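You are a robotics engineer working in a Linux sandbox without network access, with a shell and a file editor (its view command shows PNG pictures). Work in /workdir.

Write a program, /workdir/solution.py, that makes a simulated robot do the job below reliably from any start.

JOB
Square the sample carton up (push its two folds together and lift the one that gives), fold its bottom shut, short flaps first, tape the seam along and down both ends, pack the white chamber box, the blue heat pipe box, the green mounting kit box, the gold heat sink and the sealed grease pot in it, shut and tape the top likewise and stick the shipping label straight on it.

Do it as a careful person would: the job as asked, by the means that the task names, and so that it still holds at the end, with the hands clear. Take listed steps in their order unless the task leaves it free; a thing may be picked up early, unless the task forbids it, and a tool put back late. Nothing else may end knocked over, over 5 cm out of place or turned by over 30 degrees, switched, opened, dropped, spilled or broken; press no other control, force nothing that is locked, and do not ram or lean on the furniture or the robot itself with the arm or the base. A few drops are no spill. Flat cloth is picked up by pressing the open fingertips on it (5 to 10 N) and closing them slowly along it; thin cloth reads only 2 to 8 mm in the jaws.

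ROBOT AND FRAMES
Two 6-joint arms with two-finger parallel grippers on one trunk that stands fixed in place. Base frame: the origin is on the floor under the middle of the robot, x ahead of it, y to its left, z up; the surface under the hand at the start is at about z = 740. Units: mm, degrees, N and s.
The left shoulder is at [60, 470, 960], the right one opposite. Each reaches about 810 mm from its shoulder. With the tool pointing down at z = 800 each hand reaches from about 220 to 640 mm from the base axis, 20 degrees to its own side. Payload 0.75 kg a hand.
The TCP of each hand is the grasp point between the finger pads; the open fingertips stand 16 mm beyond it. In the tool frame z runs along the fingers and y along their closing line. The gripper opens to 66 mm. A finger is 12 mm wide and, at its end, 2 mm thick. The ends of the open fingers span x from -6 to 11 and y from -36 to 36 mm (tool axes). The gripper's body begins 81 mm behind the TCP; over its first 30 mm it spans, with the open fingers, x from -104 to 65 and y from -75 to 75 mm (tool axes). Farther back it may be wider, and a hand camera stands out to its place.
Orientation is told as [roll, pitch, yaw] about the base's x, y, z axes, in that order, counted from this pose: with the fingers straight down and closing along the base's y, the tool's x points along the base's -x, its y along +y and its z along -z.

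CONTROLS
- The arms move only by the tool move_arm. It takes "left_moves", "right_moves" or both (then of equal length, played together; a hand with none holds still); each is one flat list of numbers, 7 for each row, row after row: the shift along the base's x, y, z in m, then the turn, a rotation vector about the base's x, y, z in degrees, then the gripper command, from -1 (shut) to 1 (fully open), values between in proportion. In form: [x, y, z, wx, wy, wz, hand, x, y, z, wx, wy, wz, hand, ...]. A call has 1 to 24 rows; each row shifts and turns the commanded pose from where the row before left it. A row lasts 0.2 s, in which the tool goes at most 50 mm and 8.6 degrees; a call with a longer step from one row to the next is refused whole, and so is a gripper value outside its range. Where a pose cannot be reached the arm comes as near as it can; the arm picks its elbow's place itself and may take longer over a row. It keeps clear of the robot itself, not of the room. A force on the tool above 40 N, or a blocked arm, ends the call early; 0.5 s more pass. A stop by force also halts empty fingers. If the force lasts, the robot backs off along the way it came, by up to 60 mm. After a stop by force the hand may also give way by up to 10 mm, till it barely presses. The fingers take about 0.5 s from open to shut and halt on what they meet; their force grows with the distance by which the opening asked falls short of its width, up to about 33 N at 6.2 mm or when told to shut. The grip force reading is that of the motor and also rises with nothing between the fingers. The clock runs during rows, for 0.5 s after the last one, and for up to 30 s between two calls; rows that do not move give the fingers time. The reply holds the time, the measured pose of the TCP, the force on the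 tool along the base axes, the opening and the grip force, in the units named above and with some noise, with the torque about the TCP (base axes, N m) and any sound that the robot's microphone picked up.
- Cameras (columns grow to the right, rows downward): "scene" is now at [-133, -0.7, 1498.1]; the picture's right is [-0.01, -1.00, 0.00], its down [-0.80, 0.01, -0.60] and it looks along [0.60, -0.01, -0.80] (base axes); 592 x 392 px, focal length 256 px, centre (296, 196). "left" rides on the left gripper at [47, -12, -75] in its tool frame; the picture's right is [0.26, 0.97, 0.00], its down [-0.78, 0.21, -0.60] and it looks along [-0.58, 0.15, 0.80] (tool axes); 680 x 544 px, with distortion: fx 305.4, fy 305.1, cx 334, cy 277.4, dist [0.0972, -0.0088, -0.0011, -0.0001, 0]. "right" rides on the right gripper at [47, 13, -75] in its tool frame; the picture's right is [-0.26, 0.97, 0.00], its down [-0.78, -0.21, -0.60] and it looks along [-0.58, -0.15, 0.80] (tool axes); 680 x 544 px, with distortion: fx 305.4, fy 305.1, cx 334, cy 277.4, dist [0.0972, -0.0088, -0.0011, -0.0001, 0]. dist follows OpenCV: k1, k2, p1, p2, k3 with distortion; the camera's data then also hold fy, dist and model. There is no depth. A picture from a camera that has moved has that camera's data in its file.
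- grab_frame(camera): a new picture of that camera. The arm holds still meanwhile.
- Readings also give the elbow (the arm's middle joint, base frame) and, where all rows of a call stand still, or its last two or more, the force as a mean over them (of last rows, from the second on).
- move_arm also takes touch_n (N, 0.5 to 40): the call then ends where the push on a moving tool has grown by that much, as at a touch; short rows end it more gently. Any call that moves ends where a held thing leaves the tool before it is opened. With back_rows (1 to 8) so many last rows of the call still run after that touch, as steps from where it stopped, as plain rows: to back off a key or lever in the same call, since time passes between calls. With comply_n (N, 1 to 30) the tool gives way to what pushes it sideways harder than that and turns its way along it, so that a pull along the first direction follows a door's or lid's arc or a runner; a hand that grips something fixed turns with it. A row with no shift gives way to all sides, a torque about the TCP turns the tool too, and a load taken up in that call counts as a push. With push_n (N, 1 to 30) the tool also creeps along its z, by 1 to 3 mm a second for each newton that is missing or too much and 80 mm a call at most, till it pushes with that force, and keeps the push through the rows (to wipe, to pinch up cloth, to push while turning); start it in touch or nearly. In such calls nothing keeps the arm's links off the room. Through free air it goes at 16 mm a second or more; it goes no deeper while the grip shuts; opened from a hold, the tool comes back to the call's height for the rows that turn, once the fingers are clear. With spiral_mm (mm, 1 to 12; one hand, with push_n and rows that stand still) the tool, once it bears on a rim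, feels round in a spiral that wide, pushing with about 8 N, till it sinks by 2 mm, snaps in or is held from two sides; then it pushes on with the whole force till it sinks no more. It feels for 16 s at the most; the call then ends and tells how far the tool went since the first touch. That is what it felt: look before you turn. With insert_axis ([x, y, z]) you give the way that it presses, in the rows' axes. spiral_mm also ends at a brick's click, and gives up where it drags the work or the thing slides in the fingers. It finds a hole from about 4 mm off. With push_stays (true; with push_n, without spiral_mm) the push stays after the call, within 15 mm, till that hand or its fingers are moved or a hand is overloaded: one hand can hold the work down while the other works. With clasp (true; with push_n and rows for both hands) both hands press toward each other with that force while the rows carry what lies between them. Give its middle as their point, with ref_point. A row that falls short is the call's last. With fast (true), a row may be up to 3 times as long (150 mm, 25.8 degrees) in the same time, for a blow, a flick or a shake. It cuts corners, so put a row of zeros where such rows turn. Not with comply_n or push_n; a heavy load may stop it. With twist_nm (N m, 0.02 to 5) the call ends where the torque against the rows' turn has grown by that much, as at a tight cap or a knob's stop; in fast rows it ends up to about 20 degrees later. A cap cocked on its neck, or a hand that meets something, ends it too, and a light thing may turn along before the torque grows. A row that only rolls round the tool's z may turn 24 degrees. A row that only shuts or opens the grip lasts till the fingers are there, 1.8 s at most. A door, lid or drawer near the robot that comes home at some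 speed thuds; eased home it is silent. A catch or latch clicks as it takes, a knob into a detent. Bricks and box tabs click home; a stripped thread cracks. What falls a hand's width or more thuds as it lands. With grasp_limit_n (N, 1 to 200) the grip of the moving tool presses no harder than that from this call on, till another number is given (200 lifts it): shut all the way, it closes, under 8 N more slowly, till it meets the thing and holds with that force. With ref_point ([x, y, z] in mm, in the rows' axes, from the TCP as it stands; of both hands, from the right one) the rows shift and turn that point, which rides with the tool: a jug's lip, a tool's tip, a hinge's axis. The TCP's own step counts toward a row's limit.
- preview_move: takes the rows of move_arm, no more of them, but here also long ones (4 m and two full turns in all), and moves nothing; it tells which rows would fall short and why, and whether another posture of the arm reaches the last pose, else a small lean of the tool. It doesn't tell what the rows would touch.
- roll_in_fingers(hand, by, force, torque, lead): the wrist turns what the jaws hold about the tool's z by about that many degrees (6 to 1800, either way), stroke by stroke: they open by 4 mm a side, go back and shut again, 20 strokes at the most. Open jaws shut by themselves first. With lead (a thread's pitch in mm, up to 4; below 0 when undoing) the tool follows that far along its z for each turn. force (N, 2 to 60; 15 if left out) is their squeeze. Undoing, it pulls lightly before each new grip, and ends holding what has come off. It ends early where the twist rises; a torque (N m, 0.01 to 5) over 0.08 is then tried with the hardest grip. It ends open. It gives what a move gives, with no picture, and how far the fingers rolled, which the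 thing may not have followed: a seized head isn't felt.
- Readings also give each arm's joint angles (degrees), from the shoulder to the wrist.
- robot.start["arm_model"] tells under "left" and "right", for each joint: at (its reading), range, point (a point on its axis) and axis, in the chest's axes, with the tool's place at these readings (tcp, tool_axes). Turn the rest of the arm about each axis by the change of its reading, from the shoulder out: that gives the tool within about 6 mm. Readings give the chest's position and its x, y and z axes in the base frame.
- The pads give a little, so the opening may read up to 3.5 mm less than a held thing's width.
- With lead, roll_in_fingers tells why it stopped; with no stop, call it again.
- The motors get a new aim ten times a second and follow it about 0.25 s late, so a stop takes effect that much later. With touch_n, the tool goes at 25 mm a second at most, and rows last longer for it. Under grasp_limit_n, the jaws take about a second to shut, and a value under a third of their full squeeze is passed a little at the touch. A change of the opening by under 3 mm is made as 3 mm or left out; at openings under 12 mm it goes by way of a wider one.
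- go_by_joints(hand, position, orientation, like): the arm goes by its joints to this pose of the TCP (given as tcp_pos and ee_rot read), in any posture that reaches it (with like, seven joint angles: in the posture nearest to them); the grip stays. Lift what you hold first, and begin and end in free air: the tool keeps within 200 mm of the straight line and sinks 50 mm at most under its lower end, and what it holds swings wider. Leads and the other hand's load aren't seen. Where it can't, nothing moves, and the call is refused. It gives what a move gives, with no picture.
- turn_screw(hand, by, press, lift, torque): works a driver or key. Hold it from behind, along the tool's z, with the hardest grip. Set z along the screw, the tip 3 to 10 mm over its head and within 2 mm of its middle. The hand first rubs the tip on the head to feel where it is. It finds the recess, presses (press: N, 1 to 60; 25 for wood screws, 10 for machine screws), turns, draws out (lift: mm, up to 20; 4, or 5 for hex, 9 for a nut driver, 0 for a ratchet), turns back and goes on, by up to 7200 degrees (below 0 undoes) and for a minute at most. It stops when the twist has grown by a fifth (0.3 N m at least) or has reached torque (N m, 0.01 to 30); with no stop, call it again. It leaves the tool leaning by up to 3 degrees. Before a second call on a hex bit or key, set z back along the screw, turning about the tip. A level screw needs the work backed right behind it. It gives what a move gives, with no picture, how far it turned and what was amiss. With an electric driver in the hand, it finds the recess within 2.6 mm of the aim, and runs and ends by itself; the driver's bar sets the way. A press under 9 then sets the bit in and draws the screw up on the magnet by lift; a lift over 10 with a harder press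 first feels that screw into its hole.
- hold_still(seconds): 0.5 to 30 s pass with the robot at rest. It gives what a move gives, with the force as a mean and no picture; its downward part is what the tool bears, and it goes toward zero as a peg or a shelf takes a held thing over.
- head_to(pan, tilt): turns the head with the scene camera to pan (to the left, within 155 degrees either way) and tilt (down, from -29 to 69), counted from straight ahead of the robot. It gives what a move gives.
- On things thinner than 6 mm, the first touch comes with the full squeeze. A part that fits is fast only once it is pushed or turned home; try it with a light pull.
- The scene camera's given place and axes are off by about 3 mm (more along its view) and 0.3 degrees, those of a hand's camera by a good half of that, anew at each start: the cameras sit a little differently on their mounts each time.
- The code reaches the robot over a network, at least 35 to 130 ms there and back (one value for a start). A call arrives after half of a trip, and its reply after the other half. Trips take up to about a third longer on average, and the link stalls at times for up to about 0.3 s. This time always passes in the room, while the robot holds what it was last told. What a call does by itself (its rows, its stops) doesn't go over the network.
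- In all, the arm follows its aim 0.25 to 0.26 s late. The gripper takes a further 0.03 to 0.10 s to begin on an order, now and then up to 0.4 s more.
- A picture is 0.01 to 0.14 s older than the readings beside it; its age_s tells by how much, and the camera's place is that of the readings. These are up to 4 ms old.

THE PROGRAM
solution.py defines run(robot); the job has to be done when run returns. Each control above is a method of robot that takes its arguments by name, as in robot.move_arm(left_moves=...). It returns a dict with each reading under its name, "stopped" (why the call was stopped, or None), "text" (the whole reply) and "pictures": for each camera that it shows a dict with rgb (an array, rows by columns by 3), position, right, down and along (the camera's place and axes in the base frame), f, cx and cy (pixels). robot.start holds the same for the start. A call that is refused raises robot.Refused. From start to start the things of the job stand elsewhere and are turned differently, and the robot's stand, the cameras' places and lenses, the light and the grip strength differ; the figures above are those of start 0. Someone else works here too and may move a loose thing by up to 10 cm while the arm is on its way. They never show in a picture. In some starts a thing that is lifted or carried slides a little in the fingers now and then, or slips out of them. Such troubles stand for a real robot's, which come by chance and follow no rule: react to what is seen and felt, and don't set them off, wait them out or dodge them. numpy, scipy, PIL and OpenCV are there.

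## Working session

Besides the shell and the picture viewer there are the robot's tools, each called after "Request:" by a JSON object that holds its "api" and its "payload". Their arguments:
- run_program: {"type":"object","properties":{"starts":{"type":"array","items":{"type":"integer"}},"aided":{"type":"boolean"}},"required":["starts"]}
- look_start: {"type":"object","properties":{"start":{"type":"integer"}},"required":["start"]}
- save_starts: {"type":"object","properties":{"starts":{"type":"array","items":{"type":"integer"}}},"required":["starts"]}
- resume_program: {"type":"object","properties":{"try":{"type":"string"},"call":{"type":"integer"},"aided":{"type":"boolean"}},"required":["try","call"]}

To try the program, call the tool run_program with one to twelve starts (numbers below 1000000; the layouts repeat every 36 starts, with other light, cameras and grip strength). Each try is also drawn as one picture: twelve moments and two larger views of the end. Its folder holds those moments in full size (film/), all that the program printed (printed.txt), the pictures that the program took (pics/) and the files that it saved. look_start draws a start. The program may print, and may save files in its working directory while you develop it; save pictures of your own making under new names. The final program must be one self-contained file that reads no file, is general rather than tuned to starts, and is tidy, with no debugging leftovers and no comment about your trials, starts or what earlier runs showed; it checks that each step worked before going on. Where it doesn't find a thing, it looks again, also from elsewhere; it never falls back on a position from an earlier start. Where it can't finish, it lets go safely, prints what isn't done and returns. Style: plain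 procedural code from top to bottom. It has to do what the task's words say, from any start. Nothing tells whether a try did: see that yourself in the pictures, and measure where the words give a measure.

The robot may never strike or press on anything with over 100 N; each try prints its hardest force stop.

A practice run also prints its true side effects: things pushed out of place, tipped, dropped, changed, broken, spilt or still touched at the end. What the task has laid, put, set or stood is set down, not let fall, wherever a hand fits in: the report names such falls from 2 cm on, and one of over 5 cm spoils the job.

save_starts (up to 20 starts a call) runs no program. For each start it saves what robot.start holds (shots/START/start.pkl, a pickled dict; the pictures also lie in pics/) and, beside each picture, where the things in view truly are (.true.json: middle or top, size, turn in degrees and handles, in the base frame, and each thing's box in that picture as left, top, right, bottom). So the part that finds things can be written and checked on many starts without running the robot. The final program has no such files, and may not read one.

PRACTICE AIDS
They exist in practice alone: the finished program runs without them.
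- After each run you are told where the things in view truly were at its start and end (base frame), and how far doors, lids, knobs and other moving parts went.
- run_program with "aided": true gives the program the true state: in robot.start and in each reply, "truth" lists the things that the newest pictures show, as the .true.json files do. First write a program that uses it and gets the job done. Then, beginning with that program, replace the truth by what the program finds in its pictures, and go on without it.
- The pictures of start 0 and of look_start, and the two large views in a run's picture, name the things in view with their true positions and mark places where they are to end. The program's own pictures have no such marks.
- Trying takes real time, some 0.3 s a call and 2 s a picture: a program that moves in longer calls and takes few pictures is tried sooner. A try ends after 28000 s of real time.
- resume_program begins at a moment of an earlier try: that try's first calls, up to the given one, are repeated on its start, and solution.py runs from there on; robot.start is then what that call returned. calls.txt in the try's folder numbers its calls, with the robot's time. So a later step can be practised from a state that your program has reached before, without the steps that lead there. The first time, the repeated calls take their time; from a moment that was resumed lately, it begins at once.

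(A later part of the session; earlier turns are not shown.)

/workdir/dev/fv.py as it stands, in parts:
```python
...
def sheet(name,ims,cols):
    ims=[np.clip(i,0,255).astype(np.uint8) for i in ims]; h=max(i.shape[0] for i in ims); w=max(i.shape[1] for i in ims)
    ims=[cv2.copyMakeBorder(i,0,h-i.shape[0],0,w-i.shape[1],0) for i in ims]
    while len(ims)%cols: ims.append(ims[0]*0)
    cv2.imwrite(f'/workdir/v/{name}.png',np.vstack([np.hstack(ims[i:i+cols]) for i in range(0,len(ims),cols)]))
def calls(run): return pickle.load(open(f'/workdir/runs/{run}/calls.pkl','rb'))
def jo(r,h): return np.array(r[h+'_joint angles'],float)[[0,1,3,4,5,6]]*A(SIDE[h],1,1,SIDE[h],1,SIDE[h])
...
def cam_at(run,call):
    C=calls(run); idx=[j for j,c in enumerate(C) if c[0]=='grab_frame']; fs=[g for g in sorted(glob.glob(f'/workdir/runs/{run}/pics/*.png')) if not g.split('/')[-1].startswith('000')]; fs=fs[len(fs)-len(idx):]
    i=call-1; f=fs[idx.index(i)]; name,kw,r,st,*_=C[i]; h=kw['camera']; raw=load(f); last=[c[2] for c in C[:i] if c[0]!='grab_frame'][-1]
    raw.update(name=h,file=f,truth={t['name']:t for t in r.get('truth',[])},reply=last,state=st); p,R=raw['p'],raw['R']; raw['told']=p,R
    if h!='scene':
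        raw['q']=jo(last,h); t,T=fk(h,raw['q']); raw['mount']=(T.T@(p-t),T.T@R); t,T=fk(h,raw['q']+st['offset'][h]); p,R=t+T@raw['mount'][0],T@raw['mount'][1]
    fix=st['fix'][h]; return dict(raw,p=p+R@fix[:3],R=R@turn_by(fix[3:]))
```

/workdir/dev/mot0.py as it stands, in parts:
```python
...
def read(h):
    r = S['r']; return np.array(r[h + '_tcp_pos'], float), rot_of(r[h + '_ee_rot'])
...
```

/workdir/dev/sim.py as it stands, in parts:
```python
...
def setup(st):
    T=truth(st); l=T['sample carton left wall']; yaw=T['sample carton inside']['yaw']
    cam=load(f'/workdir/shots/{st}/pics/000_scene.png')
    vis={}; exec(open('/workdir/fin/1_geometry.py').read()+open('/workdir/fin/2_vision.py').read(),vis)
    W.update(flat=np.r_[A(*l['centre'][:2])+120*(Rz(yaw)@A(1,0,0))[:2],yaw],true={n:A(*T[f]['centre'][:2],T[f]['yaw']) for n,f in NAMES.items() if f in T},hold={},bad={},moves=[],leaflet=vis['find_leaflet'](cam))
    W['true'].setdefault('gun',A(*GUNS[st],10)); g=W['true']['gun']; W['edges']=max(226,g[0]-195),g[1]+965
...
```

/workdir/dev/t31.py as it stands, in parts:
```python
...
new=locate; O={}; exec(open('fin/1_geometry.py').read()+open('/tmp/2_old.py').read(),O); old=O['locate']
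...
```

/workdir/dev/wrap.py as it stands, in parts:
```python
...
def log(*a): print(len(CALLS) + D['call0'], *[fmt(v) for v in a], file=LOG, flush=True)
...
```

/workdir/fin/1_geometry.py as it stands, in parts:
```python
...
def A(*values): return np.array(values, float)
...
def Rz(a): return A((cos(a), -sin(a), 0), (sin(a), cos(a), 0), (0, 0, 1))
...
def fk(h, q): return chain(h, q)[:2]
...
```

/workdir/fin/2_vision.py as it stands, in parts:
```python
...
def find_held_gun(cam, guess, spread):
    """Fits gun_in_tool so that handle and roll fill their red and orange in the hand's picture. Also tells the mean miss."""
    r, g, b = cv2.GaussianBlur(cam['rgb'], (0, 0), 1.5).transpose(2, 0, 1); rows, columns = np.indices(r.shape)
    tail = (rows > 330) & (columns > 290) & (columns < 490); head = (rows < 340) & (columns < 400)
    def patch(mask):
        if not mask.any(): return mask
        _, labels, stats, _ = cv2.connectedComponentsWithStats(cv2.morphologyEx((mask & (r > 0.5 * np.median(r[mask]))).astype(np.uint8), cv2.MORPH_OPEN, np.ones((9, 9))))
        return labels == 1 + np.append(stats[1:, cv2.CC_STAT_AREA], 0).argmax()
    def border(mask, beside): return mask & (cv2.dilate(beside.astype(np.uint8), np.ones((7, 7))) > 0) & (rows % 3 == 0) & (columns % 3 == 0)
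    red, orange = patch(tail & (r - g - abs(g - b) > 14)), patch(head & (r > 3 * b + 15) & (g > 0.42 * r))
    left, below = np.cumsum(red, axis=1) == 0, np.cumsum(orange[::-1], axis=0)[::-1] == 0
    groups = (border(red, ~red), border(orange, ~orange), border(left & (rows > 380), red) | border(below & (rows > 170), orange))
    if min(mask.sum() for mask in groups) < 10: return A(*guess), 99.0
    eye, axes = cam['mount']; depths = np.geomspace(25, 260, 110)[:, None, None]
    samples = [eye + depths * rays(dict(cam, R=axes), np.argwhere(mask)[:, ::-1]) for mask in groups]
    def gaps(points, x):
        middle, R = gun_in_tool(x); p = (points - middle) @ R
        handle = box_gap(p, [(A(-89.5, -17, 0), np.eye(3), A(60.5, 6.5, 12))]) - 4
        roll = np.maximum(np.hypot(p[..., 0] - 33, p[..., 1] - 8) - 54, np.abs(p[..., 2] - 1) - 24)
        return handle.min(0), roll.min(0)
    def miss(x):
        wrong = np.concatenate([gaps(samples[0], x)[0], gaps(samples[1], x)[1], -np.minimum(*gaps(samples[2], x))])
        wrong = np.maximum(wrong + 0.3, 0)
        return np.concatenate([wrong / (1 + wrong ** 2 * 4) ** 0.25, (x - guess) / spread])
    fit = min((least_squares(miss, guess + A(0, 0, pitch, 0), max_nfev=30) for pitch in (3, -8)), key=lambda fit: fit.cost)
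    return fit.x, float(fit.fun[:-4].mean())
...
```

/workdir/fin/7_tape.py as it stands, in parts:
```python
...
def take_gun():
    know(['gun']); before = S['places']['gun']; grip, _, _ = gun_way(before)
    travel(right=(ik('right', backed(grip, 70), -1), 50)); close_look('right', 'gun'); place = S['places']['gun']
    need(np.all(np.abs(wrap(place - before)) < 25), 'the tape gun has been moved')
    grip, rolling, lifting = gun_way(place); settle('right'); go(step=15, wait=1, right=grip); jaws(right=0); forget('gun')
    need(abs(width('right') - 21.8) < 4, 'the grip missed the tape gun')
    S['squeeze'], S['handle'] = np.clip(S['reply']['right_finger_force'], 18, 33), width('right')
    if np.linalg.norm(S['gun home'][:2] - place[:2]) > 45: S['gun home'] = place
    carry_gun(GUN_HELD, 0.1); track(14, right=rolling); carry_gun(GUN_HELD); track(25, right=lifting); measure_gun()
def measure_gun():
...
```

```bash
cd /workdir; cat > /tmp/a.py <<'E'
exec(open('/workdir/dev/fv.py').read())
def show(run,a,b):
    C=calls(run)
    for i in range(a,b+1):
        name,kw,r,st,who=C[i-1]
        T={t['name']:t for t in r.get('truth',[])}
        t=T.get('shipping label')
        if name=='grab_frame': continue
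        print(i,name,len(kw.get('right_moves',[]))//7,r.get('time_s'),r.get('right_tcp_pos'),r.get('right_ee_rot'),r.get('right_width'),r.get('right_finger_force'),t and (t['centre'],t['yaw'],t['tilt']),who[:20], (r['stopped'] or '')[:40])
show('039_start29',480,487); show('039_start29',518,524); print(); show('039_start1',513,522);show('039_start30',466,476)
E
python3 /tmp/a.py | sed 's/\.0\b//g; s/, / /g'; grep -h -E "stuck label" runs/03[4689]_start*/log.txt | cut -d' ' -f5- ; grep -h "label plan" runs/039_start*/log.txt
```

```text
480 move_arm 17 932.2 [581.2 -319.1 833.1] [-50.6 28.7 75.5] 26 0 ([680 -353 815] -73 0) travel_alone<travel< 
481 move_arm 3 933.4 [596.4 -326.2 825.9] [-51 28.6 75.4] 26 0 ([680 -353 815] -73 0) stick_label<_run_cod 
482 move_arm 4 934.8 [621.1 -338.8 824.1] [-50.7 28.6 75.1] 26 0 ([680 -353 815] -73 0) stick_label<_run_cod 
483 move_arm 4 936.5 [621.6 -338.9 826.7] [-51.4 28.3 74.1] 9.6 32.1 ([680 -353 817] -73 0) jaws<stick_label<_ru 
484 move_arm 15 938.8 [579.6 -347.6 835.9] [-50.5 28.4 75.8] 0 25 ([663 -364 813] -81 0) stick_label<_run_cod stopped in row 7 (right hand): the held 
485 move_arm 13 942.1 [542.9 -360.9 912.1] [-50.5 28.7 75.2] 0 24.7 ([663 -364 813] -81 0) stick_label<_run_cod 
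486 move_arm 24 947.8 [412.8 -290.8 967.4] [0.4 5.5 -54.8] 0 24.8 ([663 -364 813] -81 0) travel_alone<travel< 
487 move_arm 17 951.8 [362.4 -77.1 936.7] [-83.1 4.7 -147.1] 0 25.2 ([663 -364 813] -81 0) travel_alone<travel< 
518 move_arm 17 1028 [568.5 -316.2 834.5] [-50.9 28.5 67.5] 26 0.1 ([663 -364 813] -81 0) travel_alone<travel< 
519 move_arm 3 1029.2 [582.4 -324.9 825] [-50.9 28.9 67.8] 26 0 ([663 -364 813] -81 0) stick_label<_run_cod 
520 move_arm 4 1030.6 [608.6 -341 826.3] [-51 28.6 67.6] 26 0 ([663 -364 813] -81 0) stick_label<_run_cod 
521 move_arm 4 1032.2 [608.5 -341 827.7] [-51.3 28.7 67] 7.2 31.7 ([667 -365 817] -82 1) jaws<stick_label<_ru 
522 move_arm 15 1034.3 [577.3 -344.1 832.7] [-50.9 28.5 67.3] 0 25.3 ([652 -368 813] -86 2) stick_label<_run_cod stopped in row 5 (right hand): the held 
523 move_arm 14 1037.7 [527.8 -353.1 912.1] [-50.7 28.8 67.6] 0 25.2 ([652 -368 813] -86 2) stick_label<_run_cod 
524 move_arm 24 1043.8 [335.3 -262.4 990] [-15.3 19 -65.4] 0 25 ([652 -368 813] -86 2) travel_alone<travel< 

514 move_arm 24 968.4 [586.2 -354.1 841.1] [51.4 42.5 -172.2] 26.1 0 ([689 -315 815] -78 0) travel_alone<travel< 
515 move_arm 10 971 [575.1 -287.9 817.4] [76.6 -6.6 -119.1] 26.1 0 ([689 -315 815] -78 0) travel_alone<travel< 
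516 move_arm 3 972.1 [592.9 -295.4 812.1] [76.6 -6 -118.9] 26.1 0.1 ([689 -315 815] -78 0) stick_label<_run_cod 
517 move_arm 4 973.5 [618 -307.5 810.7] [76.5 -5.8 -118.8] 26.1 0.1 ([689 -315 815] -78 0) stick_label<_run_cod 
518 move_arm 4 975 [619.8 -307.2 814.7] [77.2 -5.8 -119.1] 0 32.7 ([690 -315 819] -78 0) jaws<stick_label<_ru 
519 move_arm 15 978.6 [538.2 -324.1 900.3] [76.3 -6.2 -119] 0 32.3 ([602 -332 880] -81 30) stick_label<_run_cod 
520 move_arm 24 984.4 [380.3 -215.2 954.5] [7.1 -16.2 116.3] 0 33.1 ([374 -221 884] 124 84) travel_alone<travel< 
521 move_arm 17 988.3 [371.8 -72 940.3] [83.5 -4.4 26.6] 0 32.8 ([322 -25 908] 68 29) travel_alone<travel< 
522 move_arm 4 989.7 [376.8 -69.6 908] [83.1 -5 26.6] 0 33.1 ([327 -23 876] 68 29) stick_label<_run_cod 
467 move_arm 24 895.8 [594.5 -330.5 867.9] [63.2 33.9 -162.3] 25.9 0 ([670 -345 815] -90 0) travel_alone<travel< 
468 move_arm 9 898.1 [584.5 -259 833.5] [77.7 -12.5 -125.3] 25.9 0.1 ([670 -345 815] -90 0) travel_alone<travel< 
469 move_arm 3 899.4 [598.2 -268.8 824.9] [77.8 -12.2 -125.2] 25.9 0.1 ([670 -345 815] -90 0) stick_label<_run_cod 
470 move_arm 4 900.8 [620.6 -287.1 824.8] [77.6 -12.7 -125.4] 25.9 0 ([670 -345 815] -90 0) stick_label<_run_cod 
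471 move_arm 4 902.4 [623.2 -286.8 835] [79.3 -11.7 -125.8] 0.1 26.6 ([671 -345 821] -90 0) jaws<stick_label<_ru 
472 move_arm 16 906.4 [539.4 -287.4 917.1] [77.5 -12.5 -125.3] 0 27.2 ([579 -342 874] -94 37) stick_label<_run_cod 
473 move_arm 24 912.2 [388 -242.6 944.4] [9.7 -8.7 105] 0 26.5 ([377 -238 887] 110 82) travel_alone<travel< 
474 move_arm 14 915.6 [388.2 -80.9 918.2] [78.2 -3.4 36.7] 0 27 ([368 -43 910] 71 28) travel_alone<travel< 
475 move_arm 4 917 [388.9 -80.2 884] [78.6 -3.2 36.8] 0 27.4 ([369 -42 876] 71 28) stick_label<_run_cod 
476 move_arm 9 919.4 [395.9 -85.2 845.7] [78.7 -3.7 37.2] 0 26.2 ([373 -42 855] 73 8) stick_label<_run_cod 
2 [328 -26 69] 1.97 err [0 0 0]
2 [334 -22 71] 1.96 err [-1 0 0]
2 [333 -36 70] 1.95 err [4 1 1]
2 [340 -28 68] 1.93 err [-4 1 0]
2 [333 -45 73] 1.96 err [-6 -1 0]
2 [338 -36 67] 1.95 err [0 0 1]
2 [331 -32 66] 1.95 err [0 -3 -1]
2 [330 -32 70] 1.96 err [-3 0 0]
2 [330 -25 71] 1.95 err [-4 -4 0]
2 [342 -28 71] 1.96 err [2 1 -1]
2 [316 -26 68] 1.97 err [-4 1 1]
2 [337 -31 70] 1.95 err [-3 -1 -1]
2 [325 -49 67] 1.94 err [2 -6 -1]
2 [325 -35 67] 1.96 err [2 -3 0]
2 [325 -27 71] 1.97 err [3 0 0]
2 [325 -26 71] 1.95 err [-4 -2 0]
2 [336 -33 70] 1.96 err [1 1 0]
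2 [341 -29 68] 1.96 err [4 2 0]
2 [330 -45 71] 1.92 err [3 -6 0]
2 [332 -33 69] 1.97 err [-1 -1 0]
2 [352 -40 73] 1.94 err [3 0 0]
2 [331 -48 71] 0.47 err [-332 316 -28]
2 [349 -54 70] 0.54 err [-303 314 -24]
2 [382 -44 73] 1.96 err [6 -2 -1]
2 [337 -27 71] 1.96 err [0 0 -1]
513 label plan [326 -26 845] 70 [39 50 93 -101 68 -136] [29 38 93 84 85 -47]
507 label plan [331 -31 845] 68 [34 45 108 -99 74 -126] [28 37 95 85 84 -48]
497 label plan [332 -23 845] -111 [39 28 108 -71 31 -155] [79 28 81 -55 77 -159]
485 label plan [327 -35 845] 71 [41 50 94 -101 69 -135] [28 38 93 83 86 -47]
530 label plan [327 -26 845] 69 [38 54 85 -87 78 -141] [29 37 94 85 84 -47]
626 label plan [341 -37 845] 71 [29 58 73 -94 65 34] [31 46 65 66 100 147]
479 label plan [335 -28 845] 71 [33 40 93 -76 51 -5] [29 38 92 83 86 134]
517 label plan [336 -28 845] 71 [34 42 89 -69 59 -5] [29 39 91 83 87 134]
466 label plan [372 -37 845] 71 [40 54 78 -83 75 -152] [26 44 80 81 90 -41]
519 label plan [333 -26 845] -107 [-17 51 91 88 76 137] [77 13 108 -72 49 36]
```

```bash
cd /workdir; cat > /tmp/a.py <<'E'
exec(open('/workdir/dev/fv.py').read())
import glob
for d in sorted(glob.glob('/workdir/runs/03[4689]_start*')):
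    run=d.split('/')[-1]
    try: C=calls(run)
    except Exception: continue
    for i,c in enumerate(C):
        if c[4].startswith('jaws<stick_label') and C[i-1][4].startswith('stick_label'):
            r=C[i-1][2]; T={t['name']:t for t in r.get('truth',[])}; t=T.get('shipping label'); 
            if not t: continue
            p,R=fk('right',jo(r,'right')+c[3]['offset']['right']); L=Rz(t['yaw']); tip=L.T@(p+R@A(2.5,0,16)-t['centre']); z=L.T@R[:,2]
            f=T.get('label feeder')
            print(run,np.round(tip),'pitch',round(np.degrees(np.arcsin(-z[2]))),'turn',round(np.degrees(np.arctan2(-z[0],z[1]))),'w',c[2]['right_width'],'dz',round(c[2]['right_tcp_pos'][2]-r['right_tcp_pos'][2],1), f and (np.round(L.T@(A(*f['centre'])-t['centre'])),f['size']))
E
python3 /tmp/a.py; grep -n "feeder\|'label'" fin/[1-4]*.py | cut -c1-260; ls runs/039_start29/pics | tail -12
```

```text
034_start22 [-10. -42.  -1.] pitch 19 turn -21 w 0.3 dz 8.2 (array([ -0.,  26., -38.]), [120.0, 118.0, 75.0])
034_start26 [-13. -45.   0.] pitch 44 turn -30 w 0.2 dz 18.1 (array([  0.,  26., -38.]), [120.0, 118.0, 75.0])
034_start9 [-28. -37.   1.] pitch 29 turn -61 w 0.0 dz 20.2 (array([  0.,  26., -38.]), [120.0, 118.0, 75.0])
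036_start0 [-29. -47.  -0.] pitch 22 turn -68 w 0.0 dz 18.2 (array([  0.,  27., -38.]), [120.0, 118.0, 75.0])
036_start10 [-23. -52.  -1.] pitch 11 turn -41 w 0.6 dz 4.6 (array([  1.,  26., -38.]), [120.0, 118.0, 75.0])
036_start14 [-26. -39.  -0.] pitch 11 turn -40 w 0.3 dz 5.6 (array([ -1.,  26., -38.]), [120.0, 118.0, 75.0])
036_start17 [  8. -46.  -0.] pitch 14 turn 11 w 1.0 dz 3.7 (array([ -0.,  26., -38.]), [120.0, 118.0, 75.0])
036_start20 [-26. -47.   0.] pitch 15 turn -42 w 0.0 dz 7.7 (array([ -0.,  26., -38.]), [120.0, 118.0, 75.0])
036_start7 [ -4. -46.   0.] pitch 30 turn -24 w 0.3 dz 14.2 (array([  1.,  26., -38.]), [120.0, 118.0, 75.0])
038_start11 [-27. -39.  -1.] pitch 11 turn -41 w 0.3 dz 8.4 (array([  0.,  26., -38.]), [120.0, 118.0, 75.0])
038_start12 [-24. -45.  -1.] pitch 11 turn -41 w 0.0 dz 6.5 (array([  0.,  26., -38.]), [120.0, 118.0, 75.0])
038_start16 [-21. -52.  -1.] pitch 11 turn -42 w 0.0 dz 5.0 (array([ -0.,  26., -38.]), [120.0, 118.0, 75.0])
038_start18 [-14. -49.  -1.] pitch 11 turn -42 w 0.0 dz 7.4 (array([  0.,  26., -38.]), [120.0, 118.0, 75.0])
038_start21 [-24. -41.   0.] pitch 20 turn -43 w 0.0 dz 12.0 (array([  0.,  25., -38.]), [120.0, 118.0, 75.0])
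038_start27 [-15. -39.  -1.] pitch 40 turn -41 w 0.3 dz 18.1 (array([ -0.,  26., -38.]), [120.0, 118.0, 75.0])
039_start1 [-19. -52.  -0.] pitch 11 turn -41 w 0.0 dz 4.0 (array([  1.,  26., -38.]), [120.0, 118.0, 75.0])
039_start11 [-28. -41.  -1.] pitch 11 turn -41 w 0.3 dz 7.2 (array([  0.,  26., -38.]), [120.0, 118.0, 75.0])
039_start13 [  2. -41.  -0.] pitch 47 turn 14 w 10.1 dz 1.2 (array([ -0.,  26., -38.]), [120.0, 118.0, 75.0])
039_start18 [-12. -49.  -0.] pitch 11 turn -42 w 0.0 dz 7.4 (array([  0.,  26., -38.]), [120.0, 118.0, 75.0])
039_start19 [-27. -45.  -0.] pitch 11 turn -41 w 0.3 dz 4.4 (array([  0.,  26., -38.]), [120.0, 118.0, 75.0])
039_start28 [-16. -40.  -0.] pitch 13 turn -21 w 0.3 dz 5.8 (array([  0.,  27., -38.]), [120.0, 118.0, 75.0])
039_start29 [-21. -44.  -2.] pitch 35 turn -52 w 9.6 dz 2.6 (array([  0.,  25., -38.]), [120.0, 118.0, 75.0])
039_start29 [-22. -42.   3.] pitch 35 turn -51 w 7.2 dz 1.4 (array([-11.,  43., -36.]), [120.0, 118.0, 75.0])
039_start30 [-27. -39.  -1.] pitch 15 turn -43 w 0.1 dz 10.2 (array([  0.,  26., -38.]), [120.0, 118.0, 75.0])
039_start8 [ 19. -47.  -1.] pitch 12 turn 31 w 1.1 dz 5.8 (array([ -0.,  26., -38.]), [120.0, 118.0, 75.0])
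fin/2_vision.py:138:    """The box that a thing on the table fills; the label's is that of its feeder."""
fin/2_vision.py:141:    if name == 'label': return A(x, y, TABLE + 38) + R @ A(0, 26, 0), R, A(60, 59, 38)
fin/2_vision.py:145:    if name == 'label': return 75, [('light', corners(A(38, 57, 0)), 1), ('shade', corners(A(60, 59, 37), (0, 26, -38)), 0.4)]
fin/2_vision.py:203:    yaws = {'gun': np.arange(0, 360, 8), 'label': np.arange(-200, -9, 8), 'blue': np.arange(0, 180, 8)}.get(name, np.arange(0, 180, 12))
fin/4_looking.py:81:    if score < {'gun': 0.18, 'label': 0.3}.get(name, 0.4): forget(name); raise Trouble(f'the {name} is not where it was')
fin/4_looking.py:103:    seek(('gun', 'label', 'blue', 'green', 'white', 'gold', 'pot'), [scene], least=5)
552_left.json
552_left.png
559_scene.json
559_scene.png
562_right.json
562_right.png
563_right.json
563_right.png
588_scene.json
588_scene.png
591_left.json
591_left.png
```

```bash
cd /workdir; sed -n '/^def find_held_gun/,/^def find_strip/p' fin/2_vision.py | tail -12; cat > /tmp/a.py <<'E'
exec(open('/workdir/dev/fv.py').read())
ims=[]
for call in (231,237,312,318):
    C=calls('039_start28')
    while C[call-1][0]!='grab_frame': call-=1
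    cam=cam_at('039_start28',call); ims.append(cam['rgb'][:,:,::-1]); print(call,cam['name'],cam['state']['gun held'])
sheet('s',ims,2)
E
python3 /tmp/a.py; awk '$1>=224 && $1<=250' runs/039_start28/log.txt | grep held; for d in runs/039_start*; do grep -h "held \[" $d/log.txt | sed 's/.*held \[//; s/\].*err(e a z)//' | tr -d '[]' | awk '{if(NR>1 && ($3-p>4.5 || p-$3>4.5)) printf "%s>%s(a %s>%s) ", p,$3,q,$6; p=$3; q=$6} END{print ""}'; done
```

```text
    def gaps(points, x):
        middle, R = gun_in_tool(x); p = (points - middle) @ R
        handle = box_gap(p, [(A(-89.5, -17, 0), np.eye(3), A(60.5, 6.5, 12))]) - 4
        roll = np.maximum(np.hypot(p[..., 0] - 33, p[..., 1] - 8) - 54, np.abs(p[..., 2] - 1) - 24)
        return handle.min(0), roll.min(0)
    def miss(x):
        wrong = np.concatenate([gaps(samples[0], x)[0], gaps(samples[1], x)[1], -np.minimum(*gaps(samples[2], x))])
        wrong = np.maximum(wrong + 0.3, 0)
        return np.concatenate([wrong / (1 + wrong ** 2 * 4) ** 0.25, (x - guess) / spread])
    fit = min((least_squares(miss, guess + A(0, 0, pitch, 0), max_nfev=30) for pitch in (3, -8)), key=lambda fit: fit.cost)
    return fit.x, float(fit.fun[:-4].mean())
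def find_strip(cam, middle, across):
231 right [-57.7 -10.6  -2.1   0. ]
237 right [-59.6  -9.2  -2.7   0. ]
312 right [-57.6 -12.9  -1.9   0. ]
318 right [-57.3 -13.2   0.7   0. ]
225 held [-58 -11 -2.1 0.3] 0.02 22 err(e a z) [-1 -4 1]
231 held [-60 -9 -2.7 3] 0.14 22 err(e a z) [4 -3 0]
237 held [-55 -9 4 1.6] 0.08 22 err(e a z) [2 4 7]
241 held [-59 -8 -2.9 -8] 0.11 24 err(e a z) [4 -2 2]
243 held [-58 -7 -7 -8] 0.2 24 err(e a z) [4 -1 3]
245 held [-58 -7 -7 -8] 0.2 24 err(e a z) [3 0 3]
-10>-5(a -4>-9) 
-10>-4(a 3>4) 
-4>3(a 3>4) -2.1>7(a 2>4) 
-14>-5(a 7>-9) 
-5>1.5(a -5>-4) -4>0.7(a -4>-3) 0.7>8(a -3>5) 8>-6(a 5>-6) -5>-0.3(a -6>-5) 

16>21(a 0>5) 24>29(a -1>7) 29>35(a 7>9) 35>29(a 9>1) 29>35(a 1>8) 35>41(a 8>2) 
-2.7>4(a -3>4) 4>-2.9(a 4>-2) 0.7>15(a -5>9) 15>-4(a 9>0) -6>-0.7(a -4>-2) 
-13>-6(a 2>-2) 
-5>-10(a 1>2) 
-10>-15(a -13>-10) -18>-8(a -6>-6) -14>-8(a -5>-6) 
-15>-7(a -2>-4) -4>5(a -4>-2) 
```

View /workdir/v/s.png

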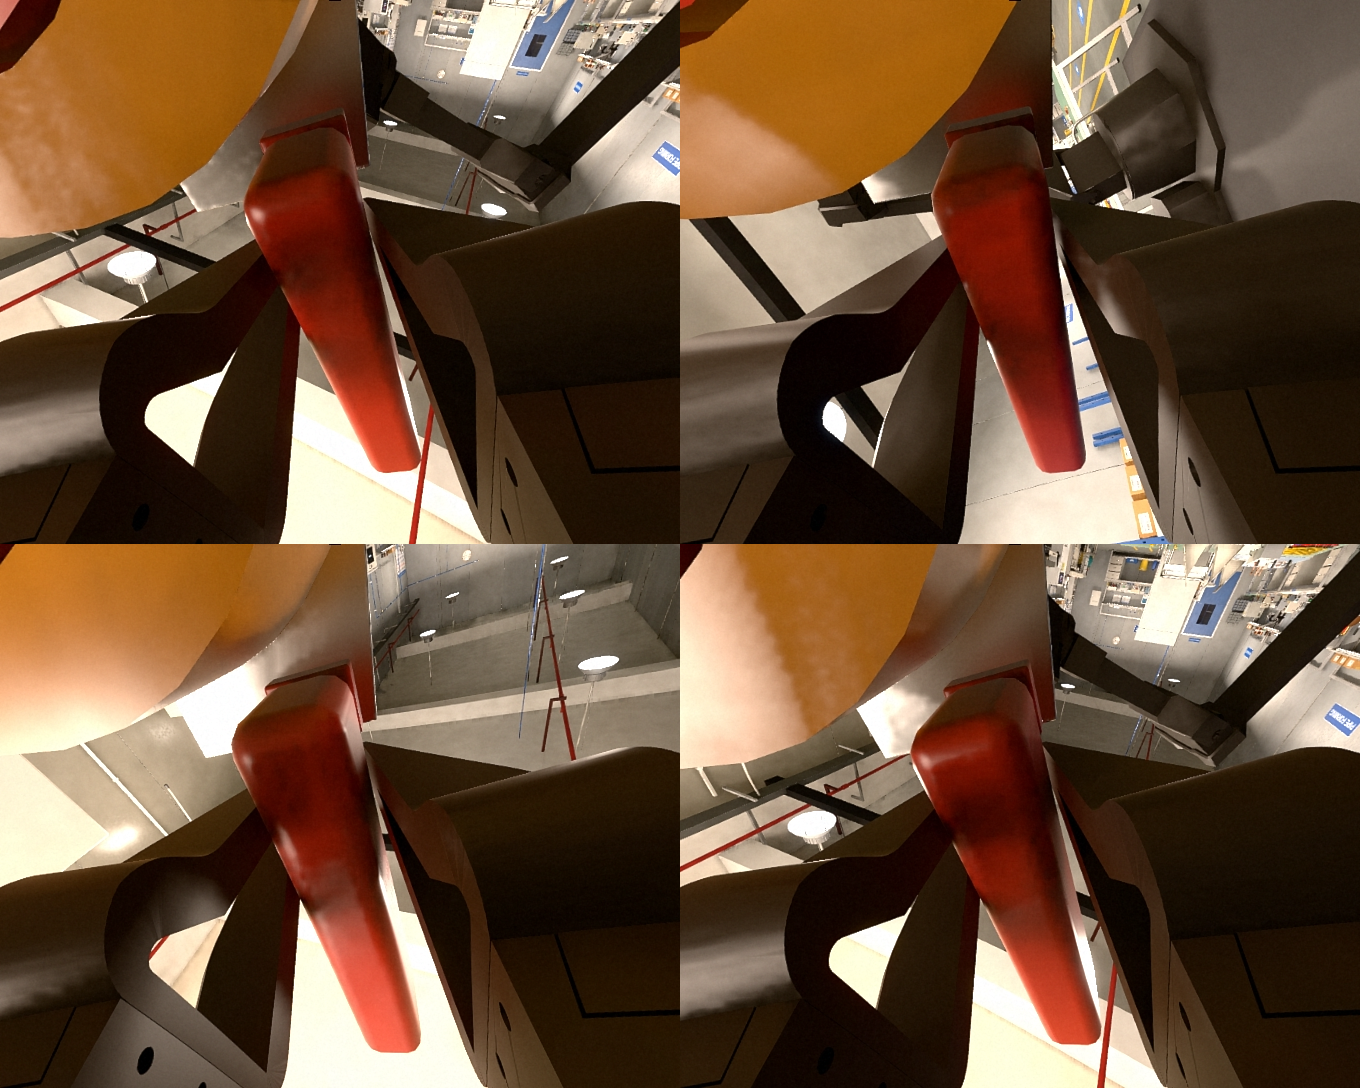

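```bash
cd /workdir; cat > /tmp/a.py <<'E'
exec(open('/workdir/dev/fv.py').read())
src=open('/workdir/fin/2_vision.py').read(); a=src.index('def find_held_gun'); b=src.index('def find_strip')
old=find_held_gun
exec(src[a:b].replace("border(below & (rows > 170), orange)","border(below & (rows > 170) & ((r < 1.4 * b) | (r < 90)), orange)").replace('def find_held_gun','def new'))
for run in sys.argv[1:]:
    C=calls(run); idx=[j for j,c in enumerate(C) if c[0]=='grab_frame']; s=''
    L={int(l.split()[0]):l.split('held [')[1].split(']')[0].split() for l in open(f'/workdir/runs/{run}/log.txt') if ' held [' in l}
    for k in sorted(L):
        cam=cam_at(run,k); first='measure_gun' in C[k-1][4]; o=[float(v) for v in L[k]]
        x,m=new(cam,A(-52,-6,-4,0),A(8,4,10,0.2)) if first else new(cam,cam['state']['gun held']+A(0,0,0,o[3]*0.7),A(2,0.5,6,10))
        s+=('\n  ' if first else '')+(f'{o[2]:.0f} ' if abs(x[2]-o[2])<1.2 and m<0.3 else f'[{o[2]:.0f}->{x[2]:.0f} {m:.2f}] ')
    print(run,s,flush=True)
E
(timeout 200 python3 /tmp/a.py 039_start28 039_start13 039_start8 039_start1 > /tmp/o1 &  timeout 200 python3 /tmp/a.py 039_start11 039_start19 039_start30 039_start29 039_start18 > /tmp/o2; wait); cat /tmp/o1 /tmp/o2
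```

```text
039_start28 
  -5 -6 -2 -3 4 -3 -7 -7 
  -4 -2 1 [15->12 0.06] 
  [-4->-7 0.13] -6 -1 -1 -2 -2 -3 -4 -5 
  -4 -5 -1 0 0 0 [1->-0 0.09] 1 0 
039_start13 
  -6 [-4->-5 0.17] 3 3 2 2 2 2 2 
  2 2 
  -3 -2 7 6 9 8 8 8 8 
039_start8 
  -8 -9 -5 -6 -8 -12 -15 -15 -15 
  -7 -8 -5 -4 5 4 4 3 2 
039_start1 
  [-0->-14 0.17] 
  -3 -3 -2 -2 -4 -6 -8 -9 -10 
  -5 -5 -2 -2 -3 -4 -4 -4 -4 
039_start11 
  -0 -0 1 -0 -1 -2 -3 -3 
  -3 -4 -2 -5 -7 -8 -8 -11 -10 
  -4 -7 -5 -6 -6 -8 -8 -9 -11 
039_start19 
  -5 -5 2 -0 -1 -3 -3 -3 
  -5 -4 1 [8->-2 0.15] 
  -6 -5 -0 -3 -0 -1 -3 -3 -4 
039_start30 
  2 -2 -1 -4 -5 -10 -9 -9 -9 
  -7 -9 -9 -11 -8 -8 -10 -9 -9 
039_start29 
  -5 -5 [-4->-5 0.01] -5 -6 -9 -11 -13 
  -6 -6 -9 -9 -10 -7 -7 -7 -9 -10 
039_start18 
  [-5->-7 0.07] -5 -4 -4 -4 -8 -10 -13 -14 
  -5 -5 -3 -2 -4 -5 -6 -6 -7 
```

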